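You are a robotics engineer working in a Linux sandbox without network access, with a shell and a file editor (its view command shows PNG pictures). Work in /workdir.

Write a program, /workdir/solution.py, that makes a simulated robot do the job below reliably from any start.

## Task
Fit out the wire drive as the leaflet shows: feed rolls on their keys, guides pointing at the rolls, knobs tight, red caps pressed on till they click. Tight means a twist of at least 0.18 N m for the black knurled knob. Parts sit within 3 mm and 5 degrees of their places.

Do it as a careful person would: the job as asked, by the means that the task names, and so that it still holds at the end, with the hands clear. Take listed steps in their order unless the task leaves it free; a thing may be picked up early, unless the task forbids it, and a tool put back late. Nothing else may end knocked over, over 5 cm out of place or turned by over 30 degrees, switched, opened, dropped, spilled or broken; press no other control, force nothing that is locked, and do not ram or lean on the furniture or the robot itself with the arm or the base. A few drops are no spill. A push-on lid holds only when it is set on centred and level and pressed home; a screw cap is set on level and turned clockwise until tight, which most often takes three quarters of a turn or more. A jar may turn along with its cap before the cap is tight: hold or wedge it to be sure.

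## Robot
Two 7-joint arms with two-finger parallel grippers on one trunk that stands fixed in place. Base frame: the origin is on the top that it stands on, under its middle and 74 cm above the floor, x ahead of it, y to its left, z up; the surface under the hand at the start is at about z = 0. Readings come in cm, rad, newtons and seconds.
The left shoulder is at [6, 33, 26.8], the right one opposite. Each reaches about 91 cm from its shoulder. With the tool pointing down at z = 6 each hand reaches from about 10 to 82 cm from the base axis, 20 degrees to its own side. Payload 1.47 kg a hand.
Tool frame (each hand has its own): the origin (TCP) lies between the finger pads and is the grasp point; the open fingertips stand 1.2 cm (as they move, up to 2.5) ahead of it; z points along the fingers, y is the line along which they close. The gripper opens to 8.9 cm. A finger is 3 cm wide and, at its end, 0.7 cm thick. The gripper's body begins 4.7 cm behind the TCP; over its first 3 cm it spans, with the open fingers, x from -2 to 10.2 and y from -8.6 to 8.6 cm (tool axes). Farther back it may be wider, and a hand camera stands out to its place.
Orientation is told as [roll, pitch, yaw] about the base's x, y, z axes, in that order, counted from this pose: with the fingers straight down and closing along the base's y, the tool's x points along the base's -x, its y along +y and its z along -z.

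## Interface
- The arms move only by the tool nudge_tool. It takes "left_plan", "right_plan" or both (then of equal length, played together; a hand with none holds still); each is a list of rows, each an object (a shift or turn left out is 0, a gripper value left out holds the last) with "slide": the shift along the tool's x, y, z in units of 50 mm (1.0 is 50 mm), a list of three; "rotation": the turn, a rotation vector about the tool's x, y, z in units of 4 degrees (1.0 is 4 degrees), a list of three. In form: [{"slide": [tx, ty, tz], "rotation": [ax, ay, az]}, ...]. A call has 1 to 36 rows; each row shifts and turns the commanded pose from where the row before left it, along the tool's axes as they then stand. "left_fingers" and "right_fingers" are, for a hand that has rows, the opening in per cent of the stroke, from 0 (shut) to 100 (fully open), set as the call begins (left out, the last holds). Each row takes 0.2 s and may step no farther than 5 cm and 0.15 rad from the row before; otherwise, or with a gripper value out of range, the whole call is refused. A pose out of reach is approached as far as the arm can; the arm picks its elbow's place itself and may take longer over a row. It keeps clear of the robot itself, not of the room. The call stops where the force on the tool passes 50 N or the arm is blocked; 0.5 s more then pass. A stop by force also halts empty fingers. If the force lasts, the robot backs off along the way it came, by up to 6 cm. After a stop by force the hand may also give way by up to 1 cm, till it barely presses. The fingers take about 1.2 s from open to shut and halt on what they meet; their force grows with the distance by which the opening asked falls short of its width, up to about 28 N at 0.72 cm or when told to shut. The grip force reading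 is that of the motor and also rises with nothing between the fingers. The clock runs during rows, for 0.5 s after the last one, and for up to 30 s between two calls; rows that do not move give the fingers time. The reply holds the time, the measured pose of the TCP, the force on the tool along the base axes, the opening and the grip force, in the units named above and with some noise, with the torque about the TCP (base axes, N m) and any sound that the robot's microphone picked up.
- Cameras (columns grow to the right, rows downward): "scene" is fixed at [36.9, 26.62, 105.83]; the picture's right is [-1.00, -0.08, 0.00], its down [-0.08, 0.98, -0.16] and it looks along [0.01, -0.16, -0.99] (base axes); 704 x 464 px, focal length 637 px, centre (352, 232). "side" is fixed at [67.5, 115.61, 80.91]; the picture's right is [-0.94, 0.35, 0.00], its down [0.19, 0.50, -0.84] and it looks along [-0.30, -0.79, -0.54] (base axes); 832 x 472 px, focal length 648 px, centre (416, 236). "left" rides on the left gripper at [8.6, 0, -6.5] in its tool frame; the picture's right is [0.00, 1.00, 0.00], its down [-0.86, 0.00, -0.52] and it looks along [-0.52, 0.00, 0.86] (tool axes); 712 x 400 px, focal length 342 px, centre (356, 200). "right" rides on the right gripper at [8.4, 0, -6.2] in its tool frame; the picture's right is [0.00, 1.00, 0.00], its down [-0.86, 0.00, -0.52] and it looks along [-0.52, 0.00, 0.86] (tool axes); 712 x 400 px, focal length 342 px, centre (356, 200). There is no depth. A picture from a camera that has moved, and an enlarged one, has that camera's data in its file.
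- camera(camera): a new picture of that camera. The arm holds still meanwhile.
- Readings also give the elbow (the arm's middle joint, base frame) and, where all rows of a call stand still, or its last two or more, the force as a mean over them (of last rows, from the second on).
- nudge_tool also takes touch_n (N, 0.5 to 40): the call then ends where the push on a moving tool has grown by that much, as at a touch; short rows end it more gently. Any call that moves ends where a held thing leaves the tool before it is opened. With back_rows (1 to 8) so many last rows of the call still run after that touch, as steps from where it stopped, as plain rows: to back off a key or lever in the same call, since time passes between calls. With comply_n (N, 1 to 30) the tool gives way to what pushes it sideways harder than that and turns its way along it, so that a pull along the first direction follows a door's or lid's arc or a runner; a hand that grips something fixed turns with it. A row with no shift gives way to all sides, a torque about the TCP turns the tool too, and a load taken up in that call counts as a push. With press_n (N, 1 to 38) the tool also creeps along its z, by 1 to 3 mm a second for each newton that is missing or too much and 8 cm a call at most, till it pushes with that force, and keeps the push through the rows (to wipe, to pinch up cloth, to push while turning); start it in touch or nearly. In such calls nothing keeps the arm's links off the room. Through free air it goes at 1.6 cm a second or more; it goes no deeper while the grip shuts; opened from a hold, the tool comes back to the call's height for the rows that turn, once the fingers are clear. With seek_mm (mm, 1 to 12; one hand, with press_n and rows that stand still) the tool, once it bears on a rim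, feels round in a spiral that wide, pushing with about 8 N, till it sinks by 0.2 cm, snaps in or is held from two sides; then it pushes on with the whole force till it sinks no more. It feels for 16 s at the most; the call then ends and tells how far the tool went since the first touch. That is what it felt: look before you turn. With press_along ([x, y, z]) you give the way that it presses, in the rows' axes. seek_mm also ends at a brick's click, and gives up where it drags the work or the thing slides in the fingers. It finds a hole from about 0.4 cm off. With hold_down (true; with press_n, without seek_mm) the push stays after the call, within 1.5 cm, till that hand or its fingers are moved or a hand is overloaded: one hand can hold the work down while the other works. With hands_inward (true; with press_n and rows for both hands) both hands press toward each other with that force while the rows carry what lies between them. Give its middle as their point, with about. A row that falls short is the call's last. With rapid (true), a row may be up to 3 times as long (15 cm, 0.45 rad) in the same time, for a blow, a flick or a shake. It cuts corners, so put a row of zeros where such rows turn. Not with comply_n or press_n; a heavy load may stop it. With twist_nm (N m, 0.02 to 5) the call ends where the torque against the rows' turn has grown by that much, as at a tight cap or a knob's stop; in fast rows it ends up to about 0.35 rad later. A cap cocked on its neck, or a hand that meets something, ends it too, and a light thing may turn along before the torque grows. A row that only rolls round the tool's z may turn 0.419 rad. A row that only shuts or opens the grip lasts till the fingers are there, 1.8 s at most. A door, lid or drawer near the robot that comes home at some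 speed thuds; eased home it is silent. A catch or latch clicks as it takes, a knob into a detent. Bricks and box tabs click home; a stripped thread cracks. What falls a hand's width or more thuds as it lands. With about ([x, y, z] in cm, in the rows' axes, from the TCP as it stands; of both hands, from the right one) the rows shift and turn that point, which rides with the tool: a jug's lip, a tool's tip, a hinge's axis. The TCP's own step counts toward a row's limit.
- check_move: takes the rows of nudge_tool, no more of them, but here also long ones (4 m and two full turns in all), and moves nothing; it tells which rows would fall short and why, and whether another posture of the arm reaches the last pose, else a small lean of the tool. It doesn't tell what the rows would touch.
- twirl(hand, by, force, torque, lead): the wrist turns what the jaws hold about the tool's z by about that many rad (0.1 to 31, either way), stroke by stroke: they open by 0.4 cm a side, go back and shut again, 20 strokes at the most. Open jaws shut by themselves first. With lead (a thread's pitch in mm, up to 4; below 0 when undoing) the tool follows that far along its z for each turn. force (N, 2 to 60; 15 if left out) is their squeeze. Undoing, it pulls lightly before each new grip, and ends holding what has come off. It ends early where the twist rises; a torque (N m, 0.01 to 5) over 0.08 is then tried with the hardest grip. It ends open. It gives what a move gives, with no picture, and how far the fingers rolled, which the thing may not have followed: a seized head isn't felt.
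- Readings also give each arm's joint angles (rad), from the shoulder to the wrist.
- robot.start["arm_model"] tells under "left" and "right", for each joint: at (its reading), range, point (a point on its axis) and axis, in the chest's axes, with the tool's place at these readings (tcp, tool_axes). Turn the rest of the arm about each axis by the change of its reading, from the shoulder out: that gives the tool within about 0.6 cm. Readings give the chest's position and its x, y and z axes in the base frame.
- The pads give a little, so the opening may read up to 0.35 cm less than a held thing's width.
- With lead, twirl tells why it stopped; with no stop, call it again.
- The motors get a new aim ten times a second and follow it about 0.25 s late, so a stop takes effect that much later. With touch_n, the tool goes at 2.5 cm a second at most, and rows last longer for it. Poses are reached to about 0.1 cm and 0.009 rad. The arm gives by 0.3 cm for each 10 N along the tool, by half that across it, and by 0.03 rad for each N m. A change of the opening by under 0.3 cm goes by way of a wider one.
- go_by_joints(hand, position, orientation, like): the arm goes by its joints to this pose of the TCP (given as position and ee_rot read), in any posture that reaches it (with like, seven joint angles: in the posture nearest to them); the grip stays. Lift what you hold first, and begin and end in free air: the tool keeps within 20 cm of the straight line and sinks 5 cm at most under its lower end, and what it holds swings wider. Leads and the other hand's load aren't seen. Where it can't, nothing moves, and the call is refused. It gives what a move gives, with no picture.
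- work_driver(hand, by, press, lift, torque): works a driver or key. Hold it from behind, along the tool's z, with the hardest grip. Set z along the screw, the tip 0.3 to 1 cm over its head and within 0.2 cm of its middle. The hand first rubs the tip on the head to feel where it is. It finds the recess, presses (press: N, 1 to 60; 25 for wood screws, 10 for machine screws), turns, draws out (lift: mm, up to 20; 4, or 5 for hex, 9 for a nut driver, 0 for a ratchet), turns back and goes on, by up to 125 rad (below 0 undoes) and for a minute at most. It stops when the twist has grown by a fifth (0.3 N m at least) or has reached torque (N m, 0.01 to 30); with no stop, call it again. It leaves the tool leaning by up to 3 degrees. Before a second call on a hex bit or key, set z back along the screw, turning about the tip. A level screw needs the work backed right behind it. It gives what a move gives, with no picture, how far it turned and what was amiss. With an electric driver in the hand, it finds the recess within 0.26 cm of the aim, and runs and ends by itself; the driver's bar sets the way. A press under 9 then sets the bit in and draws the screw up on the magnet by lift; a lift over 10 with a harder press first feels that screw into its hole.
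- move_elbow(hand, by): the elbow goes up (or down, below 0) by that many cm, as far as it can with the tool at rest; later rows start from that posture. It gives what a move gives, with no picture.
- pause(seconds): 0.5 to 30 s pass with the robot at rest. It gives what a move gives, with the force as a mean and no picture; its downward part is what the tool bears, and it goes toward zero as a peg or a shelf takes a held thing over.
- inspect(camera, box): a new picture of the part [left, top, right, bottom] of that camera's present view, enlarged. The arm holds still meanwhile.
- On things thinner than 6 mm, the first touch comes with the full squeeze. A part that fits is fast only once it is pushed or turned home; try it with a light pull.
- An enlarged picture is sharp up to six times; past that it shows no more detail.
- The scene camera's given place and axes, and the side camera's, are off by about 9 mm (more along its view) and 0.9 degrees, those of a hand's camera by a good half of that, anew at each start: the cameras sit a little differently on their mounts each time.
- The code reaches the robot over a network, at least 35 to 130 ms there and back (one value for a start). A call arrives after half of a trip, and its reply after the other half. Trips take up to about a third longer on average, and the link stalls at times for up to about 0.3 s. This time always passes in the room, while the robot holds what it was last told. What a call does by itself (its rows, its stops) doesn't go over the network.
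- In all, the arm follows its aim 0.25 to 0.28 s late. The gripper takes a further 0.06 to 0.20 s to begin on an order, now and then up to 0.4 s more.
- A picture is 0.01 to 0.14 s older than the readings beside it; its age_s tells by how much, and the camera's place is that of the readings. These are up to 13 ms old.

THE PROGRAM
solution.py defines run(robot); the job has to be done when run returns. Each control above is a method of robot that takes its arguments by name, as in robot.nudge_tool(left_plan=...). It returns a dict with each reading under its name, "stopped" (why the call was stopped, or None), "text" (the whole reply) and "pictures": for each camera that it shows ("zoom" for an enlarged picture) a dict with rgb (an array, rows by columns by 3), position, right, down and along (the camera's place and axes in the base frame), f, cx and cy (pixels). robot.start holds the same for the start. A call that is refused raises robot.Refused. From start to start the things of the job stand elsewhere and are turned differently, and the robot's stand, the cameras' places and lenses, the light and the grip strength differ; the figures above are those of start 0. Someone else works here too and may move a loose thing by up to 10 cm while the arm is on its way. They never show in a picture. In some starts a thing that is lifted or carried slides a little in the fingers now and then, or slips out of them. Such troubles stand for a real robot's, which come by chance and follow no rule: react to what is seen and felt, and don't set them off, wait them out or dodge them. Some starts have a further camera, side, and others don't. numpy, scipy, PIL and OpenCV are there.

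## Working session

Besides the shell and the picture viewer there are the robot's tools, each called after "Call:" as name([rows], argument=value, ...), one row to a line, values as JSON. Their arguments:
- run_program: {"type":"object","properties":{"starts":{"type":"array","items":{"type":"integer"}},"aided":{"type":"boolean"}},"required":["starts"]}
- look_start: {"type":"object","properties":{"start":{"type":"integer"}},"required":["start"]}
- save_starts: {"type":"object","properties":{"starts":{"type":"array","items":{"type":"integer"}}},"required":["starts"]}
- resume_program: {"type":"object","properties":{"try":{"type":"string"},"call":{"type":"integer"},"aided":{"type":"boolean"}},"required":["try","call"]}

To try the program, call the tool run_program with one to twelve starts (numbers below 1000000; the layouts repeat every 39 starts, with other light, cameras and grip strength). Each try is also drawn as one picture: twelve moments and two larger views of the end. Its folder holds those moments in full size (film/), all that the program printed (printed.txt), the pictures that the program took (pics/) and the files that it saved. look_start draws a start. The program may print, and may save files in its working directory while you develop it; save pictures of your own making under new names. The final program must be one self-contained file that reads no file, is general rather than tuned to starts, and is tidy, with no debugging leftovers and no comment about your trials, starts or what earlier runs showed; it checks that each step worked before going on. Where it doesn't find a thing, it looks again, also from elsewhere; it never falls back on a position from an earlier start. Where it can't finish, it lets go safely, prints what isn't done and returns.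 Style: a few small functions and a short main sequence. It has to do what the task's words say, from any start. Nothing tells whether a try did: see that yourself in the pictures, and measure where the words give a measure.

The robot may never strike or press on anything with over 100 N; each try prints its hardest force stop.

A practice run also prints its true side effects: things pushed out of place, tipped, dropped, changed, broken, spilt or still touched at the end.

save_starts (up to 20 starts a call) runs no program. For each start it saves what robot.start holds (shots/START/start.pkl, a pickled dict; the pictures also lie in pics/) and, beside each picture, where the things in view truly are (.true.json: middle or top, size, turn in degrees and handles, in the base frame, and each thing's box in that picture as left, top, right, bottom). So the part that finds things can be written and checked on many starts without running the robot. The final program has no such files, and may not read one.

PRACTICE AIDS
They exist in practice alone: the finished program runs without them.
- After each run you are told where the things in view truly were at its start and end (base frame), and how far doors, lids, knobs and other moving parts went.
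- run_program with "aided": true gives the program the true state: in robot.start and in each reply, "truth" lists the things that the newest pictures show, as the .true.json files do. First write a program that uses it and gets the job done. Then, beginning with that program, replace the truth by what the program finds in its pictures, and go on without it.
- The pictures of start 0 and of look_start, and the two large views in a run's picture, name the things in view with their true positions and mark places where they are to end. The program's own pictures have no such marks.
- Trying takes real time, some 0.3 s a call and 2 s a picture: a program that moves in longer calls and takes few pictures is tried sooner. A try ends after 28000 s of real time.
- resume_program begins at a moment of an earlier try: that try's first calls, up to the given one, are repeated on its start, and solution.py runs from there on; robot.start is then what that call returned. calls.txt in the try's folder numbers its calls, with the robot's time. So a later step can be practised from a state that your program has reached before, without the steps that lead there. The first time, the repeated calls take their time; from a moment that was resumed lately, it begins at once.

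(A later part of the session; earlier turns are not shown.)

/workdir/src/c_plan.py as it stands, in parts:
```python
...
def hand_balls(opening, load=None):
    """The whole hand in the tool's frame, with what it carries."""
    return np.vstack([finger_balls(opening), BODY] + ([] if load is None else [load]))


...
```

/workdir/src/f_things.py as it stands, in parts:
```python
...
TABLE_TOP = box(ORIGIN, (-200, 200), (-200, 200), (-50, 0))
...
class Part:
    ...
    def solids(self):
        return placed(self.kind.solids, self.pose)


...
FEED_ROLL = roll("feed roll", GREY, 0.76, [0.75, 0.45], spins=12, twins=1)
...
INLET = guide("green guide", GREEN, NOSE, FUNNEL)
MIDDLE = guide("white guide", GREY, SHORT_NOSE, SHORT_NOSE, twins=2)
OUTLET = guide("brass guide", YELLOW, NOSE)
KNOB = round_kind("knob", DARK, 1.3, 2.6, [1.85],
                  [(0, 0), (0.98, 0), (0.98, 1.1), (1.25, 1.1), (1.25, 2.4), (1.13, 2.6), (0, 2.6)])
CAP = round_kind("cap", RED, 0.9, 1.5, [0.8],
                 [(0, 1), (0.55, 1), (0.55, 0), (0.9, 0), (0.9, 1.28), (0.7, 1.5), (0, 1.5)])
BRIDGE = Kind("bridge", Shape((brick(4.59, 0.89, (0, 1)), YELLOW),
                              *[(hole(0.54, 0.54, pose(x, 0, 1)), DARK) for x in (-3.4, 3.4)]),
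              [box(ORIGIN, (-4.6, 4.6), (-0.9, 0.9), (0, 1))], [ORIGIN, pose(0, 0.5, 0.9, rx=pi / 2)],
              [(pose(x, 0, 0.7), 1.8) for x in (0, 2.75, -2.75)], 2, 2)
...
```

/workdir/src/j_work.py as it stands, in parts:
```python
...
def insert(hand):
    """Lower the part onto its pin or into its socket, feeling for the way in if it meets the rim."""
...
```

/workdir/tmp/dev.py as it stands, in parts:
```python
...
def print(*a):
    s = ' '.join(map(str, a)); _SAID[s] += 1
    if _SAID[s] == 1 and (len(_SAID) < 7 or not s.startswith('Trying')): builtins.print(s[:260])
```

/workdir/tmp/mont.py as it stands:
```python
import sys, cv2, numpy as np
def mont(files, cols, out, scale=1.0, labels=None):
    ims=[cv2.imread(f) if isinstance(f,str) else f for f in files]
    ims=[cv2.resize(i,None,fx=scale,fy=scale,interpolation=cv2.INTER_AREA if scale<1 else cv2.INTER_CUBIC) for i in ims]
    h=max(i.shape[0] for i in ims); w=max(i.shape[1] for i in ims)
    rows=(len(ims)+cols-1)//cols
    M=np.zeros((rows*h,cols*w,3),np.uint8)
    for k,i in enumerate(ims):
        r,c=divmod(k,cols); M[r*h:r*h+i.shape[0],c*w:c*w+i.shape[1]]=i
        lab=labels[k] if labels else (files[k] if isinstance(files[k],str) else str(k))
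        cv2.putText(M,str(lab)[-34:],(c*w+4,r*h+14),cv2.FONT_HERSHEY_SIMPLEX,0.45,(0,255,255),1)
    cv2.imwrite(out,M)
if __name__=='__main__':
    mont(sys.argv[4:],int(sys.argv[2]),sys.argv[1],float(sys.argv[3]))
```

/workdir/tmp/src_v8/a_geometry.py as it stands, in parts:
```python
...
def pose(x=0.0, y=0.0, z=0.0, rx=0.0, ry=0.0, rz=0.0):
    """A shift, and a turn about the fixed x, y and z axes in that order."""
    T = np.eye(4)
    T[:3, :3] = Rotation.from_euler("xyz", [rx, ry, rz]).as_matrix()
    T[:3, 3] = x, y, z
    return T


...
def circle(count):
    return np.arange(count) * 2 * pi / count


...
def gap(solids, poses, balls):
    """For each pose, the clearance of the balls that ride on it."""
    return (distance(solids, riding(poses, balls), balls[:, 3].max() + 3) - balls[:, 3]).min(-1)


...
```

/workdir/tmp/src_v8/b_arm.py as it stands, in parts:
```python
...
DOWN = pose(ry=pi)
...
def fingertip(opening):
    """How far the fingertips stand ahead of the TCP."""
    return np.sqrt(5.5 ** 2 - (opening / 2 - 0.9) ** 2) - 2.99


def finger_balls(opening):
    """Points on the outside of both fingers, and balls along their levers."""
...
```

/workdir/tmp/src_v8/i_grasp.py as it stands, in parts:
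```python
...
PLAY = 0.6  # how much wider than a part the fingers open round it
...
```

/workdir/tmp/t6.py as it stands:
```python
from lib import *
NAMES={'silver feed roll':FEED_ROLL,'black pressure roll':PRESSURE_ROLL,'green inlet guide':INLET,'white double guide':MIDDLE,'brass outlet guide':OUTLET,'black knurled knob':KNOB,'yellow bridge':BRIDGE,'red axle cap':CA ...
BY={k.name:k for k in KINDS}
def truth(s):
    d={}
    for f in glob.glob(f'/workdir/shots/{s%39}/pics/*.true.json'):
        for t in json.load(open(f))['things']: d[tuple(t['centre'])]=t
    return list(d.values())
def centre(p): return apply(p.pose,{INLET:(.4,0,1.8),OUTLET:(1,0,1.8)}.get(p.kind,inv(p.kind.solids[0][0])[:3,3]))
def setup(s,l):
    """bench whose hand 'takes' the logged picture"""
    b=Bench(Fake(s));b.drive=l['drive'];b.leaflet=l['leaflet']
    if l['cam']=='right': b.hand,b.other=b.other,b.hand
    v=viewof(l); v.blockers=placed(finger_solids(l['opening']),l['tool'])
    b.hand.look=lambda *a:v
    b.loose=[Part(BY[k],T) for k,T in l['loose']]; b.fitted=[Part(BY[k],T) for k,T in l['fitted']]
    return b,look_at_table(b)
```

```bash
cd /workdir; cat src/j_work.py; cat tmp/dev.py tmp/drop1.py tmp/t45.py tmp/t47.py tmp/t11.py
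```

```text
# ---------------------------------------------------------------- handling the parts

def withdraw(hand, rise):
    """Leave the work: straight up, then back along the tool."""
    tool = hand.tool
    hand.move(backed_off(tool, rise, rise), 0.5, touch_n=12)
    hand.move(backed_off(tool, rise))


def measure(bench, part):
    """Bring the poses of the part and its neighbours up to date from just above it; False if it lies oddly."""
    kind, screens, view = part.kind, bench.screens(), look_at_table(bench)
    for other in bench.loose:
        if other is not part and apart(other.pose, part.pose) < 10 and in_sight(view, screens, other.middle):
            seen = examine(view, other.kind, [other.pose], 0.6, screens, other.leaning)
            other.pose = seen.pose if seen.quality > SURE else other.pose
    view = look_at_table(bench, part.middle, kind.size + 1.5)
    seen = examine(view, kind, [part.pose], 1.0, screens, part.leaning)
    better = seen.quality + (0.03 if kind in GUIDES else 0.1)
    if better < 0.9:
        other = identify(bench, view, [kind], part.middle, max(part.foot, PLATE) * on_drive(part.pose))
        seen = other if other.quality > better else seen
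    note("measured", seen.quality, seen.pose, "was", part.pose, true_near(kind, seen.pose))
    clear = seen.quality > SURE - 0.1
    if seen.quality < LIKELY or not clear and on_drive(part.pose):
        bench.loose.remove(part)
        raise Failed(f"the {kind.name} is not where it was seen")
    part.pose, part.leaning = seen.pose, seen.leaning
    if kind is FEED_ROLL and abs(part.pose[2, 2]) > 0.9 and not part.leaning:
        part.pose = find_keyway(view, part.pose)
    return clear


def drag(bench, part):
    """Put the shut fingertips on a part that is too hemmed in or lies too oddly to be gripped, and slide it clear."""
    way = plan_drag(bench, part)
    if not way:
        bench.change_hands()
        way = plan_drag(bench, part)
    if not way:
        part.quality = 0
        raise Failed(f"the {part.kind.name} lies where the hands cannot get at it")
    hand, (tool, q, shift), planned = bench.hand, way, part.middle
    hand.grip(0)
    bench.travel(q)
    hand.rest()
    measure(bench, part)
    if norm(part.middle - planned) > 1:
        return
    tool = pose(*part.middle - planned) @ tool
    note("drag", tool, shift)
    hand.shunned.append(q)
    if not hand.glide(backed_off(tool, LIFT, LIFT), 0.5, touch_n=4):
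        hand.glide(pose(z=-1) @ tool, 0.15, touch_n=2)
    if apart(hand.tool, tool) < 3:
        hand.glide(pose(*shift) @ hand.tool, 0.25, press_n=3, press_along=hand.down)
    bench.loose.remove(part)
    withdraw(hand, LIFT)
    search(bench, part.middle + shift)


def approach(bench, kind, goal):
    """Bring the open hand over a part of this kind, with a plan that fits what it sees; None if it had to drag."""
    parts = sorted((part for part in bench.loose if part.kind is kind), key=lambda part: not part.quality)
    if not parts:
        raise Failed(f"no {kind.name} has been found")
    for attempt in range(6):
        part, transfer = choose(bench, parts, goal)
        if transfer is None:
            return drag(bench, part)
        note("plan", transfer.hand.name, transfer.cost, part.pose @ transfer.grasp, inv(bench.drive) @ transfer.goal)
        hand = transfer.hand
        if hand is not bench.hand:
            bench.change_hands()
        hand.grip(transfer.width + PLAY)
        bench.travel(transfer.pick)
        hand.rest()
        planned, parts = part.pose, [part]
        if not measure(bench, part):
            hand.shunned.append(transfer.pick)
            if attempt:
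                return drag(bench, part)
            continue
        solids = bench.solids(part) + hand.guard
        if (apart(planned, part.pose) < 1.5 and norm(turn_of(inv(planned) @ part.pose)) < 0.15 and
                crowding(solids, (part.pose @ transfer.grasp)[None], lift_for(part.pose), transfer.width)[0] < np.inf):
            return part, transfer
    raise Failed(f"the {kind.name} could not be measured")


def take(bench, part, transfer):
    """Grip the part and lift it."""
    hand, tool, rise = bench.hand, part.pose @ transfer.grasp, lift_for(part.pose)
    bench.loose.remove(part)
    touched = hand.glide(backed_off(tool, rise, rise), touch_n=5) or hand.glide(tool, 0.3, touch_n=4)
    arrived = not touched and apart(hand.tool, tool) < 0.35
    if arrived:
        hand.grip(0)
    if not arrived or abs(hand.opening - transfer.width) > 0.3:
        hand.shunned.append(transfer.pick)
        hand.grip(max(hand.opening, transfer.width) + PLAY)
        withdraw(hand, rise)
        raise Failed(f"the fingers did not get the {part.kind.name}")
    x, _, z = (inv(tool) @ hand.tool)[:3, 3]
    transfer.grasp = transfer.grasp @ pose(x, 0, z)
    hand.hold = transfer
    withdraw(hand, rise)


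def check_hold(hand):
    """See how the part sits in the fingers, and allow for it if it has slid; returns by how much it has."""
    hold, shape = hand.hold, hand.hold.kind.shape
    expected, pads = hand.tool @ inv(hold.grasp), hand.tool @ pose(z=fingertip(hold.width) - 0.45)
    middle = Part(hold.kind, expected).middle
    view = hand.look(middle, hold.kind.size + 1.5)
    small, fit = view.patch(middle, hold.kind.size + 2.5, 14), Fit(expected, -1)
    sunk, anywhere = grid([0], [0], span(0.5, 0.05) - 0.5), grid(span(1.2, 0.1), [0], span(1.2, 0.1)) @ pads[:3, :3].T
    for shifts, swing, handicap in ((np.zeros((1, 3)), 0, 0), (sunk, 0, 0.02), (anywhere, 0.6, 0.18)):
        if fit.support + handicap < 0.95:
            swings = [pads @ pose(ry=angle) @ inv(pads) @ expected for angle in span(swing, 0.06)]
            spread = 0.04 + swing / 3, 0.04, 0.1 + swing / 3, 0.01, 0.02 + swing / 8, 0.02
            other = refine(view, shape, match(small, shape, swings, shifts)[0], spread, axes=pads)
            note("held", other.support, fit.count, inv(pads) @ other.pose @ inv(expected) @ pads, true_near(hold.kind, expected), middle)
            fit = other if other.support > fit.support + handicap else fit
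    moved = view.project(apply(fit.pose, shape.spots)) - view.project(apply(expected, shape.spots))
    slid = norm(moved, axis=1).max() / view.scale(middle)
    note("slid", slid)
    if slid > 0.15:
        hold.grasp = inv(fit.pose) @ hand.tool
    return slid


def carry(bench):
    """Take what the hand holds to just above its goal."""
    hand, hold = bench.hand, bench.hand.hold
    bench.travel(hold.place)
    hand.move(pose(z=DROP) @ hold.goal @ hold.grasp)
    if not hand.holding:
        raise Failed(f"the {hold.kind.name} has slipped out")
    if check_hold(hand) > 0.15:
        hand.move(pose(z=DROP) @ hold.goal @ hold.grasp, touch_n=6)


def lower(hand):
    """Bring the part down till it touches; returns how far above its goal it then stands."""
    tool = hand.hold.goal @ hand.hold.grasp
    hand.move(pose(z=3.3) @ tool, touch_n=6)
    beyond, force = (0.4, 5) if on_drive(hand.hold.goal) else (1.3, 2)
    hand.glide(pose(z=-beyond) @ tool, 0.15, touch_n=force)
    note("lowered", inv(hand.hold.goal) @ hand.tool @ inv(hand.hold.grasp))
    return hand.tool[2, 3] - tool[2, 3]


def release(bench):
    """Let go of the part at its goal."""
    hand, hold = bench.hand, bench.hand.hold
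    hand.grip(hold.width + PLAY)
    part, hand.hold = Part(hold.kind, hold.goal), None
    if on_drive(part.pose):
        bench.fitted.append(part)
    else:
        bench.loose.append(Part(part.kind, pose(z=-part.foot) @ part.pose))
    withdraw(hand, DROP)


def put_down(bench):
    """Set what the hand holds on its goal on the table."""
    carry(bench)
    lower(bench.hand)
    release(bench)


def insert(hand):
    """Lower the part onto its pin or into its socket, feeling for the way in if it meets the rim."""
    hold = hand.hold
    seat, height = (hold.goal @ hold.grasp)[2, 3], lower(hand)
    rim = {KNOB: 0.9, CAP: 0.5}.get(hold.kind, 0.2)
    if height > rim:
        hand.nudge([{}] * 2, press_n=10, seek_mm=3, press_along=hand.down)
        note("sought", inv(hold.goal) @ hand.tool @ inv(hold.grasp))
    if hand.tool[2, 3] - seat > rim + 0.15 or not hand.holding:
        withdraw(hand, DROP)
        raise Failed(f"the {hold.kind.name} did not go in")


def mount(bench):
    """Set what the hand holds on the drive; a knob gets a first turn, to start it on its thread."""
    hand = bench.hand
    carry(bench)
    hand.heard = ""
    insert(hand)
    if hand.hold.kind is KNOB:
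        hand.call("twirl", hand=hand.name, by=6, force=25, torque=TIGHT, lead=1.0)
    release(bench)


def hover(bench, tools):
    """Take the empty hand to just above the handiest of the tool poses; returns that pose, or None."""
    if bench.visit(pose(z=3) @ tools):
        return min(tools, key=lambda tool: norm(turn_of(inv(tool) @ bench.hand.tool)))
    return None


def twirl(hand, way, **options):
    """Turn a knob on its thread, down (1) or up (-1), till something stops that; returns what did."""
    for _ in range(5):
        stopped = hand.call("twirl", hand=hand.name, by=31 * way, lead=1.0 * way, **options)
        if stopped:
            return stopped
    return ""


def screw_home(bench, knob):
    """Screw the knob down; True once it is on its seat and takes more than the twist that is asked for.

    The hands take turns where a wrist has no room. A knob that jams on the way is undone again.
    """
    (_, width, tools), height = grasps(KNOB)[0], 0.5
    for _ in range(6):
        hand = bench.hand
        hand.grip(width + PLAY)
        tool = hover(bench, knob.pose @ tools)
        if tool is not None and not hand.glide(pose(z=height) @ tool, 0.3, touch_n=6):
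            hand.shunned.append(hand.q)
            tight = "torque" in twirl(hand, 1, force=25, torque=TIGHT)
            height = hand.tool[2, 3] - tool[2, 3]
            note("twirled", height, hand.q)
            if tight and height > 0.45:
                twirl(hand, -1, force=40)
            hand.grip(width + PLAY)
            withdraw(hand, DROP)
            if tight:
                hand.shunned.pop()
                return height <= 0.45
        bench.change_hands()
    return False


def press_home(bench, cap):
    """Push on the cap with the shut fingertips; True if it has clicked."""
    hand = bench.hand
    hand.grip(0)
    tool = hover(bench, np.array([cap.pose @ pose(z=1.5 + fingertip(0), rz=yaw) @ DOWN for yaw in circle(12)]))
    if tool is None:
        raise Failed("the cap is out of reach")
    hand.glide(tool, 0.3, touch_n=3)
    for force in (15, 25, 35):
        hand.nudge([{}] * 10, press_n=force)
        if "snap" in hand.heard:
            break
    height = hand.tool[2, 3] - tool[2, 3]
    note("pressed", height, hand.heard)
    withdraw(hand, DROP)
    return "snap" in hand.heard and abs(height) < 0.3


def seen_home(bench, part):
    """Whether a picture shows the part on its seat; one that leaves a doubt is followed by others from elsewhere."""
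    hand, shape, solids = bench.hand, part.kind.shape, bench.solids(part)[1:]
    needed = 0.78 if part.kind in GUIDES else SURE  # a guide that stands wrongly still shares most of its outline
    for yaw in [None, *circle(3)]:
        if yaw is None or bench.visit(hand.viewpoints(part.middle, 16, yaw + span(0.6, 0.3), (0.1, 0.35))):
            view = look_at_table(bench, part.middle, part.kind.size + 1.5)
            fit = refine(view, shape, part.pose, (0.05, 0.05, 0.1, 0, 0, 0), solids)
            note("seated", fit.support, fit.count, inv(part.pose) @ fit.pose, true_near(part.kind, part.pose), part.middle)
            if fit.support > needed and apart(fit.pose, part.pose) < 0.3 and not turned_about(view, part):
                return True
    return False


def secure(bench):
    """Make sure of the part that was set on last: screw a knob down, press a cap on, look at any other."""
    part = bench.fitted[-1]
    if not {KNOB: screw_home, CAP: press_home}.get(part.kind, seen_home)(bench, part):
        bench.loose.append(bench.fitted.pop())
        raise Failed(f"the {part.kind.name} is not home")


def free_hand(bench):
    """Put down what the hand still holds, or let go of it where it is if it does not come away."""
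    hand = bench.hand
    if hand.holding and hand.glide(pose(z=1) @ hand.tool, 0.3, touch_n=10) and hand.holding:
        bench.loose.append(Part(hand.hold.kind, hand.tool @ inv(hand.hold.grasp)))
        hand.grip(hand.hold.width + PLAY)
        hand.hold = None
        withdraw(hand, DROP)
    if hand.holding:
        plan_put_down(bench, hand.hold)
        put_down(bench)
    hand.hold = None


def recover(bench, kind):
    """After a failed step: put down what is still held, and find again what is lost, or what looks most like it."""
    near, bench.doubtful = bench.hand.tool[:3, 3], []
    free_hand(bench)
    search(bench, near)
    search_top(bench, bench.drive)
    search_top(bench, bench.drive @ RACK @ pose(z=RACK_TOP))
    if bench.missing():
        bench.change_hands()
        search(bench, near)
    likely = [part for part in bench.doubtful + bench.loose if part.kind is kind and part.quality <= SURE]
    if likely and kind in bench.missing():
        part = max(likely, key=lambda part: max(part.quality, 0.5) + 0.2 * bench.chance.random())
        if part not in bench.loose:
            bench.loose.append(part)


def fit(bench, kind, goal):
    """One step of the leaflet, tried till it has worked."""
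    count, failed = len(bench.fitted), False
    for _ in range(16):
        try:
            if failed:
                recover(bench, kind)
            failed, found = False, len(bench.fitted) == count and approach(bench, kind, goal)
            if found:
                take(bench, *found)
                (mount if on_drive(found[1].goal) else put_down)(bench)
            if len(bench.fitted) > count:
                return secure(bench)
        except Failed as failure:
            print(f"Trying again: {failure}.")
            note("FAILED", failure)
            failed = True
    raise Failed(f"the {kind.name} could not be fitted")


def survey(bench):
    """Find the drive, its keys and the leaflet; returns each part's goal in the leaflet's order."""
    bench.drive = find_drive(bench)
    bench.hand, bench.other = sorted((bench.hand, bench.other), key=lambda hand: apart(hand.foot, bench.drive))
    for _ in range(2):
        bench.change_hands()
        sights = calibrate(bench)
    keys = [find_key(sights, shaft) for shaft in SHAFTS]
    note("keys", np.degrees(keys), bench.drive)
    bench.leaflet = find_leaflet(bench)
    return [(kind, bench.drive @ seat @ pose(rz=key)) for (kind, seat), key in zip_longest(JOB, keys, fillvalue=0)]


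def prepare(bench):
    """Survey the bench, afresh if that fails, and look for the parts; returns the steps."""
    for _ in range(3):
        try:
            steps = survey(bench)
            search(bench)
            return steps
        except Failed as failure:
            print(f"Looking again: {failure}.")
    raise Failed("the work could not be made out")


def stand_clear(bench):
    """Put down whatever is still held, and take the hand away."""
    try:
        free_hand(bench)
        if bench.drive is not None:
            bench.park()
    except Failed as failure:
        print(f"The hand is not clear: {failure}.")


def run(robot):
    bench = Bench(robot)
    try:
        for kind, goal in prepare(bench):
            note("=====", len(bench.fitted), kind.name)
            fit(bench, kind, goal)
        print("The drive is fitted out.")
    except Failed as failure:
        print(f"Stopped: {failure}. Not fitted: {', '.join(kind.name for kind, _ in JOB[len(bench.fitted):])}.")
    stand_clear(bench)

# ---- development wrapper
import pickle, time, traceback
np.set_printoptions(precision=3, suppress=True, linewidth=170)
LOG = []
STATE = {}
def six(T): return np.r_[T[:3,3],np.degrees(Rotation.from_matrix(T[:3,:3]).as_euler('xyz'))]
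def note(*a):
    if a[0] == '  examined': return
    t = STATE['spy'].trace; t.write('    # ' + ' '.join(str(six(x)) if getattr(x, 'shape', 0) == (4, 4) else f'{x:.3f}' if isinstance(x, (float, np.floating)) else str(x) for x in a).replace('np.float64', '') + '\n'); t.flush()
NAMES={'silver feed roll':FEED_ROLL,'black pressure roll':PRESSURE_ROLL,'green inlet guide':INLET,'white double guide':MIDDLE,'brass outlet guide':OUTLET,'black knurled knob':KNOB,'yellow bridge':BRIDGE,'red axle cap':CAP}
def true_near(kind,T):
    c=[t for t in STATE['truth'] or [] if NAMES.get(t['name']) is kind]
    if c:
        t=min(c,key=lambda t:norm(t['centre']-T[:3,3])); return ['true']+[t[k] for k in('centre','yaw','tilt')]
_look = Camera.look
def _logged(self, T, point=None, half=3.0, blockers=()):
    import sys
    v = _look(self, T, point, half, blockers); b = STATE.get('bench')
    fr = sys._getframe(1)
    while fr.f_code.co_name in ('look', 'look_at_table'): fr = fr.f_back
    h = next((h for h in (b.hand, b.other) if h.name == self.name), None) if b else None
    LOG.append(dict(k=len(LOG), cam=self.name, tag=fr.f_code.co_name, T=v.T, f=v.f, centre=v.centre, point=point, tool=h and h.tool, opening=h and h.opening,
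        drive=b and b.drive, leaflet=b and b.leaflet, half=half, mount=h and h.mount, hold=h and h.hold and (h.hold.kind.name, h.hold.grasp), truth=STATE.get('truth'),
        loose=b and [(p.kind.name, p.pose) for p in b.loose], fitted=b and [(p.kind.name, p.pose) for p in b.fitted]))
    STATE['k'] = len(LOG) - 1
    return v
Camera.look = _logged
_init = Bench.__init__
def _binit(self, robot):
    _init(self, robot); STATE['bench'] = self
Bench.__init__ = _binit
class Spy:
    def __init__(s, r): s.r, s.start, s.Refused = r, r.start, r.Refused; s.n = 0; STATE['truth'] = r.start.get('truth'); STATE['spy'] = s; s.trace = open('trace.txt', 'w')
    def __getattr__(s, k):
        def f(**a):
            try: out = getattr(s.r, k)(**a); s.n += 1
            except s.Refused as e: s.trace.write(f'    # REFUSED {k} {e}\n'); raise
            if k in ('camera', 'inspect'): STATE['truth'] = out.get('truth')
            h = a.get('hand') or ('left' if 'left_plan' in a else 'right')
            s.trace.write(f"{s.n} {k[:5]} {({x: np.round(y, 2).tolist() for x, y in a.items() if 'plan' not in x and x not in ('like', 'position', 'orientation', 'hand', 'camera', 'box')}) or ''} " + (f"pic {len(LOG)}" if k in ('camera', 'inspect') else ' '.join(str(out.get(x)) for x in ('time', h + '_position', h + '_ee_rot', h + '_force', h + '_width')) + ' ' + str(out.get('stopped') or '')[:150]
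                + (f" dq {np.abs(np.subtract(a['like'], out[h + '_joint angles'])).max():.2f}" if 'like' in a else '')
                + ' ' + str({x: str(y)[:120] for x, y in out.items() if x not in ('text', 'pictures', 'truth', 'time', 'stopped') and not x.startswith(('left_', 'right_', 'chest', 'stopped')) and 'joints allow' not in x} or '')) + '\n'); s.trace.flush()
            return out
        return f
_run = run
def run(robot):
    t = time.process_time()
    try: _run(Spy(robot))
    except Exception as e: print(repr(e), [f"{x.name}:{x.lineno}" for x in traceback.extract_tb(e.__traceback__)])
    finally:
        pickle.dump(LOG, open('log.pkl', 'wb')); print('cpu', round(time.process_time() - t), 'pictures', len(LOG), 'calls', STATE['spy'].n)
import builtins
_SAID = Counter()
def print(*a):
    s = ' '.join(map(str, a)); _SAID[s] += 1
    if _SAID[s] == 1 and (len(_SAID) < 7 or not s.startswith('Trying')): builtins.print(s[:260])

def _run(robot):
    bench = Bench(robot); rng = np.random.default_rng(int(abs(robot.start['left_position'][0]) * 100))
    steps = prepare(bench); skip = [0, 0, 2, 4, 7][rng.integers(5)]
    for n, (kind, goal) in enumerate(steps):
        try:
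            if n < skip:
                fit(bench, kind, goal); continue
            found = approach(bench, kind, goal)
            if not found: continue
            take(bench, *found); hand = bench.hand; hold = hand.hold
            if not on_drive(hold.goal):
                put_down(bench); continue
            bench.travel(hold.place)
            p = apply(bench.drive, (rng.uniform(-11, 11), rng.uniform(-6, 6), rng.uniform(6, 9)))
            hand.move(pose(*(p - (hand.tool @ inv(hold.grasp))[:3, 3])) @ hand.tool, touch_n=5)
            hand.grip(hold.width + 1.5); hand.hold = None
            for yaw in rng.uniform(0, 6.3) + np.array([0, 2.5]):
                if bench.visit(hand.viewpoints(bench.drive[:3, 3], 24, yaw + span(0.9, 0.3), (0.3, 0.5))):
                    dropped(bench)
            note("DROPPED", kind.name, apply(inv(bench.drive), p), [(apply(inv(bench.drive), t['centre']).round(1), t['tilt']) for t in STATE['truth'] if NAMES.get(t['name']) is kind])
        except Failed as f:
            note("FAILED", f)
            try: recover(bench, kind) if bench.hand.holding else None
            except Failed: pass
            bench.hand.hold = None
def dropped(bench): look_at_table(bench, bench.drive[:3, 3], 9)
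from sim import *
import warnings; warnings.simplefilter('ignore')
for kind in KINDS:
    rests=kind.rests+[pose(z=1.2,rx=pi)]*(kind is FEED_ROLL)
    print(kind.name,len(rests))
    ok=[]
    for c,w,tools in grasps(kind):
        f=tuple(i for i,r in enumerate(rests) if np.isfinite(crowding([TABLE_TOP,TABLE_TOP]+placed(kind.solids[1:],r),r@tools,LIFT,w)).any())
        if f: ok.append((f,round(c,1)))
    d={}
    for f,c in ok: d.setdefault(f,[]).append(c)
    for f in d: print('    ',f,len(d[f]),d[f][:4])
from sim import *
from multiprocessing import Pool
import warnings; warnings.simplefilter('ignore')
def work(seed):
    rng=np.random.default_rng(seed); s=int(rng.choice(list(DR))); b=world(s); n=int(rng.integers(12)); t0=time.time()
    for i,(kind,seat) in enumerate(JOB[:n+1]):
        ps=[p for p in b.loose if p.kind is kind]
        if ps: b.loose.remove(ps[0]); src=ps[0].middle
        elif i==n: return
        if i<n: b.fitted.append(Part(kind,b.drive@seat))
    goal=b.drive@seat; rests=kind.rests+[pose(z=1.2,rx=pi)]*(kind is FEED_ROLL)
    r=int(rng.integers(1,len(rests))) if rng.random()<.85 else 0
    for _ in range(999):
        xy=src[:2]+(goal[:2,3]-src[:2])*rng.random()+rng.normal(0,4,2)
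        p=Part(kind,pose(*xy,rz=rng.uniform(0,6.3))@rests[r])
        if gap(b.solids()[1:]+b.hand.column,ORIGIN,kind.balls(p.pose))>0.05: break
    b.loose.append(p); txt=''; start=apply(inv(b.drive),p.middle)[:2].round(1),p.middle[:2].round(1)
    for k in range(8):
          try:
            p,tr=choose(b,[p],goal)
            if not tr:
                if not plan_drag(b,p): b.change_hands()
                h=b.hand; w=plan_drag(b,p)
                if not w: txt+='[STUCK]'; break
                tool,q,shift=w; setq(h,h.q,0); b.travel(q); p.pose=pose(*shift)@p.pose
                txt+="[drag]"
                if kind is BRIDGE and not p.upright or kind in GUIDES and p.pose[2,2]<-.9: txt+='topple'; break
                continue
            if tr.hand is not b.hand: b.change_hands()
            h=b.hand
            tilt=[np.degrees(np.arccos(np.clip(-(T@tr.grasp)[2,2],-1,1))) for T in (p.pose,tr.goal)]
            txt+=f'{tr.cost:.0f}'+('' if max(tilt)<1 else f"t{tilt[0]:.0f}/{tilt[1]:.0f}")
            setq(h,h.q,tr.width+PLAY); b.travel(tr.pick); b.loose.remove(p); h.hold=tr
            try: b.travel(tr.place)
            except Failed: b.loose.append(p); raise
            finally: h.hold=None
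            if on_drive(tr.goal): break
            p=Part(kind,tr.goal); txt+='^'*int(p.foot>.1)+'>'; p.pose=pose(z=-p.foot)@p.pose; b.loose.append(p)
          except Failed as f: txt+=f'[{str(f)[:21]}]'
    else: txt+=' LOOP'
    print(seed,'L',s,kind.name,r,*start,f'{time.time()-t0:.0f}s',txt,flush=True)
if __name__=='__main__':
    a=list(map(int,sys.argv[2:]))
    with Pool(2) as p: p.map(work,range(*a) if sys.argv[1]=='r' else a,1)
from sim import *
from multiprocessing import Pool
def work(s):
    SW.clear(); b=world(s); near=b.hand; t0=time.time(); out=[]; rng=np.random.default_rng(s)
    for kind,seat in JOB:
        goal=b.drive@seat@pose(rz=rng.uniform(0,6.3)*(kind is FEED_ROLL))
        parts=[p for p in b.loose if p.kind is kind]
        if not parts: out.append('?'); b.fitted.append(Part(kind,goal)); continue
        txt=''; z=0; p=None
        for n in range(6):
          try:
            p,tr=choose(b,parts,goal)
            if not tr:
                if not plan_drag(b,p): b.change_hands()
                h=b.hand; w=plan_drag(b,p)
                if not w: txt+='[STUCK]'; break
                tool,q,shift=w; setq(h,h.q,0); b.travel(q); p.pose=pose(*shift)@p.pose
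                txt+="[drag]"; continue
            if tr.hand is not b.hand: b.change_hands()
            h=b.hand
            tilt=[np.degrees(np.arccos(np.clip(-(T@tr.grasp)[2,2],-1,1))) for T in (p.pose,tr.goal)]
            txt+='F'*(h is not near)+f'{tr.cost:.0f}'+('' if max(tilt)<1 else f"t{tilt[0]:.0f}" if abs(tilt[0]-tilt[1])<1 else f"t{tilt[0]:.0f}/{tilt[1]:.0f}")+'w'*int(tr.pick[5]<0)+'W'*int(tr.place[5]<0)
            setq(h,h.q,tr.width+PLAY); b.travel(tr.pick); b.loose.remove(p); h.hold=tr; SW.clear()
            try: b.travel(tr.place)
            except Failed: b.loose.append(p); raise
            finally: h.hold=None
            z=max([T[2,3] for T in SW]+[z])
            if on_drive(tr.goal): break
            p=Part(kind,tr.goal); b.loose.append(p); parts=[p]; txt+='>'
          except Failed as f: txt+=f'[{str(f)[:21]}]'
        out.append(txt+(f'^{z:.0f}' if z>30 else ''))
        if p in b.loose: b.loose.remove(p)
        b.fitted.append(Part(kind,goal))
    print(s,f'{time.time()-t0:.0f}s',' '.join(out),flush=True)
if __name__=='__main__':
    with Pool(2) as p: p.map(work,list(map(int,sys.argv[1:])) or list(DR),1)
```

```bash
cd /workdir; export OMP_NUM_THREADS=1; cat tmp/sim.py; cat > tmp/t48.py <<'E'
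from sim import *
import warnings; warnings.simplefilter('ignore')
# table clearance of each grasp in each rest
for kind in (INLET,MIDDLE,OUTLET,CAP,KNOB,FEED_ROLL,BRIDGE):
    rests=kind.rests+[pose(z=1.2,rx=pi)]*(kind is FEED_ROLL)
    print(kind.name)
    best={}
    for (rank,(pinch,width)),tilt,aside in product(enumerate(kind.pinches),np.arange(-3.14,3.15,0.131),(0,.6,-.6,1.08,-1.08,1.1,-1.1,1.2,-1.2)):
        tool=pinch@pose(ry=tilt)@DOWN@pose(aside,0,0.45-fingertip(width))
        if gap(kind.solids[1:],tool,finger_balls(width+PLAY))<=0.08: continue
        tools=np.array([pose(rz=s) for s in circle(kind.spins)])@tool
        g=[]
        for r in rests:
            T=r@tools; ok=np.abs(T[:,2,1])<0.2
            g.append(np.where(ok,gap([TABLE_TOP],T,hand_balls(width)),-9).max())
        for i in range(len(rests)):
            for k in range(i):
                best.setdefault((k,i),[]).append((round(float(min(g[i],g[k])),2),rank,round(tilt,2),aside,round(float(g[k]),2),round(float(g[i]),2)))
    for key,l in best.items():
        l.sort(reverse=True); print('  ',key,[tuple(map(float,x)) for x in l[:3]])
E
cd tmp; python3 t48.py
```

```text
from t6 import *
DR=pickle.load(open('/workdir/tmp/drives2.pkl','rb'))
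def setq(h,q,opening=None):
    T=h.forward(q); r=dict(h.reply); n=h.name
    r[n+'_joint angles']=q; r[n+'_position']=T[:3,3]; r[n+'_ee_rot']=Rotation.from_matrix((T@DOWN)[:3,:3]).as_euler('xyz')
    if opening is not None: r[n+'_width']=opening
    h.reply=r
SW=[]
Arm.swing=lambda s,q:(setq(s,q),SW.append(s.tool),True)[2]
Arm.nudge=lambda s,*a,**k:None
def part_of(t,side=1):
    k=NAMES[t['name']]; rest=k.rests[0] if t['tilt']<10 else k.rests[side]
    c={INLET:(.4,0,1.8),OUTLET:(1,0,1.8)}.get(k,inv(k.solids[0][0])[:3,3])
    T=pose(rz=np.radians(t['yaw']))@rest
    return Part(k,pose(*(np.array(t['centre'])-apply(T,c)))@T)
def world(s,full=True):
    b=Bench(Fake(s)); b.drive=DR[s][0]
    b.hand,b.other=sorted((b.hand,b.other),key=lambda h:apart(h.foot,b.drive))
    b.change_hands(); b.change_hands(); SW.clear()
    if full:
        T=[t for t in truth(s) if t['name']=='leaflet']
        b.leaflet=pose(*T[0]['centre'][:2],rz=np.radians(T[0]['yaw']))@pose(y=-9.65) if T else b.drive@pose(0,19,-PLATE)
        b.loose=[part_of(t,DR[s][2].get(t['name'],1)) for t in truth(s) if t['name']!='leaflet']
    return b
green guide
   (0, 1) [(0.25, 2.0, -0.39, 1.2, 1.66, 0.25), (0.22, 2.0, -0.52, 1.2, 1.37, 0.22), (0.16, 2.0, -0.39, 1.1, 1.7, 0.16)]
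   (0, 2) [(0.25, 2.0, -0.39, 1.2, 1.66, 0.25), (0.22, 2.0, -0.52, 1.2, 1.37, 0.22), (0.16, 2.0, -0.39, 1.1, 1.7, 0.16)]
   (1, 2) [(0.25, 4.0, 3.15, 1.2, 0.25, 0.25), (0.25, 4.0, 3.15, 1.1, 0.25, 0.25), (0.25, 4.0, 3.15, 1.08, 0.25, 0.25)]
   (0, 3) [(-6.86, 0.0, 1.97, 1.2, -6.86, -6.86), (-6.87, 1.0, 1.97, 0.0, -6.87, -6.85), (-6.95, 0.0, 1.97, 1.1, -6.95, -6.77)]
   (1, 3) [(-0.71, 2.0, 2.75, 0.6, -0.3, -0.71), (-1.23, 2.0, 2.62, 1.2, 0.22, -1.23), (-1.49, 2.0, 2.49, 1.2, 0.19, -1.49)]
   (2, 3) [(-0.71, 2.0, 2.75, 0.6, -0.3, -0.71), (-1.23, 2.0, 2.62, 1.2, 0.22, -1.23), (-1.49, 2.0, 2.49, 1.2, 0.19, -1.49)]
white guide
   (0, 1) [(0.25, 2.0, -0.39, 1.2, 1.66, 0.25), (0.22, 2.0, -0.52, 1.2, 1.37, 0.22), (0.16, 2.0, -0.39, 1.1, 1.7, 0.16)]
   (0, 2) [(0.25, 2.0, -0.39, 1.2, 1.66, 0.25), (0.22, 2.0, -0.52, 1.2, 1.37, 0.22), (0.16, 2.0, -0.39, 1.1, 1.7, 0.16)]
   (1, 2) [(0.25, 4.0, 3.15, 1.2, 0.25, 0.25), (0.25, 4.0, 3.15, 1.1, 0.25, 0.25), (0.25, 4.0, 3.15, 1.08, 0.25, 0.25)]
   (0, 3) [(-6.86, 0.0, 1.97, 1.2, -6.86, -6.86), (-6.87, 1.0, 1.97, 0.0, -6.87, -6.85), (-6.95, 0.0, 1.97, 1.1, -6.95, -6.77)]
   (1, 3) [(-0.71, 2.0, 2.75, 0.6, -0.3, -0.71), (-1.23, 2.0, 2.62, 1.2, 0.22, -1.23), (-1.35, 2.0, 2.62, -0.6, -1.35, -0.34)]
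   (2, 3) [(-0.71, 2.0, 2.75, 0.6, -0.3, -0.71), (-1.23, 2.0, 2.62, 1.2, 0.22, -1.23), (-1.35, 2.0, 2.62, -0.6, -1.35, -0.34)]
brass guide
   (0, 1) [(0.25, 2.0, -0.39, 1.2, 1.66, 0.25), (0.22, 2.0, -0.52, 1.2, 1.37, 0.22), (0.16, 2.0, -0.39, 1.1, 1.7, 0.16)]
   (0, 2) [(0.25, 2.0, -0.39, 1.2, 1.66, 0.25), (0.22, 2.0, -0.52, 1.2, 1.37, 0.22), (0.16, 2.0, -0.39, 1.1, 1.7, 0.16)]
   (1, 2) [(0.25, 4.0, 3.15, 1.2, 0.25, 0.25), (0.25, 4.0, 3.15, 1.1, 0.25, 0.25), (0.25, 4.0, 3.15, 1.08, 0.25, 0.25)]
   (0, 3) [(-6.86, 0.0, 1.97, 1.2, -6.86, -6.86), (-6.87, 1.0, 1.97, 0.0, -6.87, -6.85), (-6.95, 0.0, 1.97, 1.1, -6.95, -6.77)]
   (1, 3) [(-0.71, 2.0, 2.75, 0.6, -0.3, -0.71), (-1.23, 2.0, 2.62, 1.2, 0.22, -1.23), (-1.49, 2.0, 2.49, 1.2, 0.19, -1.49)]
   (2, 3) [(-0.71, 2.0, 2.75, 0.6, -0.3, -0.71), (-1.23, 2.0, 2.62, 1.2, 0.22, -1.23), (-1.49, 2.0, 2.49, 1.2, 0.19, -1.49)]
   (0, 4) [(0.55, 1.0, -0.39, 1.2, 1.66, 0.55), (0.55, 0.0, -0.39, 1.2, 0.56, 0.55), (0.52, 1.0, -0.52, 1.2, 1.37, 0.52)]
   (1, 4) [(-0.3, 4.0, 1.18, 0.6, -0.3, -0.21), (-0.3, 4.0, -1.96, 0.6, -0.3, -0.21), (-0.3, 3.0, 1.18, 0.6, -0.3, -0.21)]
   (2, 4) [(-0.3, 4.0, 1.18, 0.6, -0.3, -0.21), (-0.3, 4.0, -1.96, 0.6, -0.3, -0.21), (-0.3, 3.0, 1.18, 0.6, -0.3, -0.21)]
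   (3, 4) [(0.21, 0.0, 2.75, 1.08, 0.21, 0.44), (0.2, 0.0, 2.75, 1.1, 0.2, 0.46), (0.17, 0.0, 2.75, 1.2, 0.17, 0.55)]
cap
   (0, 1) [(-0.31, 0.0, 1.18, 0.6, -0.2, -0.31), (-0.41, 0.0, -0.39, 0.6, -0.41, -0.1), (-0.49, 0.0, 1.18, 1.08, 0.24, -0.49)]
   (0, 2) [(-8.06, 0.0, 1.97, 1.2, -8.06, -7.76), (-8.13, 0.0, -1.31, 0.0, -8.13, -7.99), (-8.14, 0.0, -1.18, 1.2, -7.69, -8.14)]
   (1, 2) [(-0.31, 0.0, -1.96, 0.6, -0.31, -0.3), (-0.5, 0.0, -1.96, 1.08, -0.5, 0.14), (-0.51, 0.0, 2.75, 0.6, -0.1, -0.51)]
knob
   (0, 1) [(0.46, 0.0, -0.39, 1.08, 0.46, 0.74), (0.45, 0.0, -0.39, 1.1, 0.45, 0.76), (0.41, 0.0, -0.39, 1.2, 0.41, 0.85)]
   (0, 2) [(-7.56, 0.0, 1.97, 0.6, -7.56, -7.16), (-7.58, 0.0, 1.84, -0.6, -7.44, -7.58), (-7.6, 0.0, 1.97, 1.08, -7.12, -7.6)]
   (1, 2) [(-0.1, 0.0, -1.96, 1.08, -0.1, 0.19), (-0.11, 0.0, -1.96, 1.1, -0.11, 0.21), (-0.14, 0.0, -1.96, 1.2, -0.14, 0.3)]
feed roll
   (0, 1) [(0.3, 0.0, 1.18, 1.2, 0.3, 0.36), (0.21, 0.0, 1.18, 1.1, 0.21, 0.4), (0.19, 0.0, 1.18, 1.08, 0.19, 0.41)]
   (0, 2) [(-8.07, 1.0, -1.18, 1.2, -8.07, -8.06), (-8.08, 0.0, 1.97, 1.2, -8.08, -8.04), (-8.15, 1.0, -1.18, 1.1, -7.97, -8.15)]
   (1, 2) [(0.3, 1.0, -1.96, 1.2, 0.36, 0.3), (0.21, 1.0, -1.96, 1.1, 0.39, 0.21), (0.19, 1.0, -1.96, 1.08, 0.4, 0.19)]
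bridge
   (0, 1) [(-9.0, 2.0, 1.97, 1.2, -8.16, -9.0), (-9.0, 2.0, 1.97, 1.1, -8.26, -9.0), (-9.0, 2.0, 1.97, 1.08, -8.27, -9.0)]
```

```bash
cd /workdir; export OMP_NUM_THREADS=1; python3 - <<'E'
import sys; sys.path.insert(0,'tmp'); from sub import sub
sub('i','TILTS = [0, *[side * tilt for tilt in (0.25, 0.52, 0.79, 1.05, 1.3, pi / 2, 2.09, 2.36) for side in (1, -1)], pi]',
 'TILTS = [0, *np.outer((0.25, 0.52, 0.79, 1.05, 1.15, 1.3, pi / 2, 1.99, 2.1, 2.36), (1, -1)).ravel(), pi]')
sub('i','(0, 0.6, -0.6, 1.08, -1.08)','(0, 0.6, -0.6, 1.1, -1.1)')
E
head -20 tmp/t6.py; cd tmp; python3 t45.py
```

```text
from lib import *
NAMES={'silver feed roll':FEED_ROLL,'black pressure roll':PRESSURE_ROLL,'green inlet guide':INLET,'white double guide':MIDDLE,'brass outlet guide':OUTLET,'black knurled knob':KNOB,'yellow bridge':BRIDGE,'red axle cap':CAP}
BY={k.name:k for k in KINDS}
def truth(s):
    d={}
    for f in glob.glob(f'/workdir/shots/{s%39}/pics/*.true.json'):
        for t in json.load(open(f))['things']: d[tuple(t['centre'])]=t
    return list(d.values())
def centre(p): return apply(p.pose,{INLET:(.4,0,1.8),OUTLET:(1,0,1.8)}.get(p.kind,inv(p.kind.solids[0][0])[:3,3]))
def setup(s,l):
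    """bench whose hand 'takes' the logged picture"""
    b=Bench(Fake(s));b.drive=l['drive'];b.leaflet=l['leaflet']
    if l['cam']=='right': b.hand,b.other=b.other,b.hand
    v=viewof(l); v.blockers=placed(finger_solids(l['opening']),l['tool'])
    b.hand.look=lambda *a:v
    b.loose=[Part(BY[k],T) for k,T in l['loose']]; b.fitted=[Part(BY[k],T) for k,T in l['fitted']]
    return b,look_at_table(b)
feed roll 3
     (0,) 11 [0.0, 0.9, 0.9, 1.7]
     (1,) 128 [np.float64(2.1), np.float64(2.9), np.float64(3.0), np.float64(3.2)]
     (0, 1) 1 [np.float64(6.2)]
     (1, 2) 1 [np.float64(10.4)]
     (2,) 7 [np.float64(10.9), np.float64(11.9), 13.4, 14.3]
pressure roll 2
     (0,) 11 [0.0, 0.9, 0.9, 1.7]
     (1,) 64 [np.float64(2.1), np.float64(3.0), np.float64(3.2), np.float64(3.7)]
     (0, 1) 1 [np.float64(6.2)]
green guide 4
     (0,) 111 [0.0, 0.8, 0.9, 0.9]
     (1, 2) 36 [2.4, 3.2, 3.3, 3.3]
     (0, 1, 2) 1 [np.float64(5.3)]
     (3,) 12 [np.float64(8.9), np.float64(9.3), np.float64(9.4), np.float64(9.6)]
white guide 4
     (0,) 111 [0.0, 0.8, 0.9, 0.9]
     (1, 2) 36 [2.4, 3.2, 3.3, 3.3]
     (0, 1, 2) 1 [np.float64(5.3)]
     (3,) 12 [np.float64(8.9), np.float64(9.3), np.float64(9.4), np.float64(9.6)]
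brass guide 5
     (0,) 104 [0.0, 0.8, 0.9, 0.9]
     (1, 2) 36 [2.4, 3.2, 3.3, 3.3]
     (0, 4) 7 [np.float64(3.7), np.float64(4.5), np.float64(5.9), np.float64(6.0)]
     (4,) 133 [np.float64(4.8), np.float64(5.1), np.float64(5.1), np.float64(5.2)]
     (0, 1, 2) 1 [np.float64(5.3)]
     (3,) 12 [np.float64(8.9), np.float64(9.3), np.float64(9.4), np.float64(9.6)]
knob 3
     (0,) 30 [0.0, 0.9, 0.9, np.float64(1.0)]
     (0, 1) 4 [np.float64(3.0), np.float64(3.7), np.float64(4.2), np.float64(4.6)]
     (1,) 46 [np.float64(4.1), np.float64(4.2), np.float64(4.6), np.float64(4.8)]
     (2,) 8 [np.float64(9.6), np.float64(10.0), np.float64(11.1), 12.6]
bridge 2
     (0,) 27 [0.0, 0.8, 0.9, 0.9]
cap 3
     (0,) 14 [0.0, 0.9, 0.9, 1.7]
     (1,) 29 [np.float64(3.7), np.float64(4.8), np.float64(5.5), np.float64(5.5)]
     (2,) 7 [np.float64(9.6), np.float64(10.0), 12.6, 13.5]
```

```bash
cd /workdir/tmp; export OMP_NUM_THREADS=1; time python3 t11.py 2 9 28 29 30 33; time python3 t47.py s 4 10 26 31
```

```text
9 134s F1 F1^60 F2 F6t14w^49 [drag]F11>11w>13t60/30W 5 3 2 4w 3 3 2
2 158s 7t30 5w 3 F2 [drag]18>8>16t60/30>2 5 2 1 1 4 3 2
28 77s 4 3 2 2 [drag]11>10t60/30 4 3 4w 4w 4 3 3
29 93s 3 6w 2 F1^59 12>13t60/30W 5 3 4w 4w^33 4 2 7w^33
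30 77s 2 2 1 1 4 6 9>10t60/30 2 F2 F5^33 F2 F2
33 55s 3 3 2 2 13>11t60/30 4 3 11t60>1 14t66>2 4 3 5t14
10 L 29 cap 2 [12.5  3.8] [ 35.3 -37.4] 15s 17t60/30^>11t0/90
4 L 27 cap 2 [18.7 -5.6] [ 42.2 -33.8] 18s 16t66/24^>11t0/90
31 L 20 cap 2 [ 6.6 10.1] [ 44.8 -14.2] 20s 16t66/24^>8t60/30
Still running in the background as job /tmp/bash_jobs.1000/f2be76d7719c (pid 3339).
real	5m6.953s
user	9m46.682s
sys	0m0.414s
```

```bash
sleep 120; cat /tmp/bash_jobs.1000/f2be76d7719c/stdout | tail -3; cat /workdir/tmp/t11.out | head -50; cat /workdir/tmp/lib.py
```

```text
4 L 27 cap 2 [18.7 -5.6] [ 42.2 -33.8] 18s 16t66/24^>11t0/90
31 L 20 cap 2 [ 6.6 10.1] [ 44.8 -14.2] 20s 16t66/24^>8t60/30
26 L 32 white guide 2 [27.7  6.4] [17.7 -0.3] 266s 18>8>8>8>8>8>8>8> LOOP
0 25s 3 2 1 1 2 3 5t14 2 3w F4^33 F2 2
1 71s 2 5w 1 1 2 3 1 1 9t14w>1 3 3 3
3 20s 2 4 1 1 2 4 2 1 1 F5^40 F2 3
4 77s 2 3 1 2 2 4 3 1 9t30>1 8w F2 F2
2 238s 6w 5w 2 5t14 [drag][drag]16t60/30>2 5 2 1 1 4 3 2
5 131s 6t30^61 5w 4 F1 F5 F3 F1 F0 1 4 2 F2
6 52s 2 2 1 1 6t14 4 2 4w F1 4 2 F2
8 38s 2 2 4 2 2 4 3 F1^51 ? F3 F4t14 4
7 57s 2 2 1 2 2 4 3 4w 9t30>1 4 2 5t14
10 59s F4t14 F2 F1 4 2 4 2 2 1 4 3 2
11 67s 2 2 1 1 1 3 2 2 10t14w>1 3 2 5
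9 138s F1 F1 F2 2 [drag]11>13t60/30W 5 3 2 4w 3 3 2
12 66s 3 3 2 2 7 4 2 F1^43 5w 8w 3 5t14
14 101s F1 F1[there is no clear way]F1 F1 4 2 3 2 4w 7t14>1 3 2 F2
13 187s F6t30 F5^33 F1 F2 F4t14 6t14 7t30 6W F10t30>F1 F4 3 6w
16 30s 3 6t30 2 6t30 3 4 2 2 1 F5^33 3 3
15 80s 2 6w 1 2 2 4 3 2 10t14w>1 8 3 5w
17 56s F6t30 F4t14 F1 F1^60 F4t14 4 2 2 1 F4 3 3
18 74s 2 5w 2 [drag]4 2 4 3 F1 F7t14>F7t14>F2^37 11t60 2 5
19 76s 8t45 5t14 2 1 3 4 2 7t14>1 11w>1 8w^65 4 2
20 52s F1 F4t14^60 F1 F1 F2 4 2 2 1 F5 F2 F4t14
21 108s 2 3 2 2 2 4 3 F1 4w 4 5t14 7w
22 110s 6t30 6wW^33 3 2 4 5t14 4W 4w 9t30>3W 5 3 5t14
23 44s 6t30 8t14w 2 2 3 4 2 4w 1 F5 3 3
24 64s F4t14 5w 2 5t14 2 4 2 1 7t14>1 4 3 2
26 50s 2 F1 F1 2 2 7 3 2 5w 4 3 F5t14
25 98s 2 7wW 3 3 3 4 5W 4w 11t60>3W F4 F3 F3
27 45s F2 F1^50 F1 F1 F2 F3 2 2 7t14>1 3 2 2
28 244s 4 3 2 2 [drag][drag]16t14w>10t60/30 4 3 4w 4w 4 3 3
29 289s 3 6w 2 5t14 12>13t60/30W 5 3 4w 4w 4 2 F5t14
import sys,glob,os,time,json,pickle
sys.path.insert(0,'/workdir/tmp')
import u
from mont import mont
exec(compile(''.join(open(f).read() for f in sorted(glob.glob('/workdir/src/[a-y]_*.py'))),'solution','exec'))
def note(*a): pass
def true_near(*a): pass
np.set_printoptions(precision=3,suppress=True,linewidth=170)
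def rgb_of(view): return np.clip(np.exp(view.shade)-8,0,255).astype(np.uint8)[:,:,::-1].copy()
def draw(view,items,half=None,size=380,blockers=()):
    if half: view=view.patch(apply(items[0][1],items[0][0].spots.mean(0)),half,size/2/half)
    im=rgb_of(view)
    for shape,T in items:
        e,_=shape.seen(T,view.eye,blockers)
        for p in view.project(apply(T,shape.points[e])): cv2.circle(im,tuple(np.round(p*8).astype(int).tolist()),9,(255,0,255),-1,cv2.LINE_AA,3)
    return im
def six(T): return np.r_[T[:3,3],np.degrees(Rotation.from_matrix(T[:3,:3]).as_euler('xyz'))]
def runlog(run):
    L=pickle.load(open(f'/workdir/runs/{run}/log.pkl','rb'))
    fs=[f for f in sorted(glob.glob(f'/workdir/runs/{run}/pics/*.png'),key=lambda f:int(os.path.basename(f).split('_')[0])) if not os.path.basename(f).startswith('000_')]
    for l,f in zip(L,fs[len(fs)-len(L):] if len(fs)>len(L) else fs): l['file']=f
    return L
def viewof(l): return View(np.log(np.float32(cv2.imread(l['file'])[:,:,::-1])+8),l['T'],l['f'],l['centre'])
class Fake:
    def __init__(s,n): s.start=pickle.load(open(f'/workdir/shots/{n%39}/start.pkl','rb'))
```

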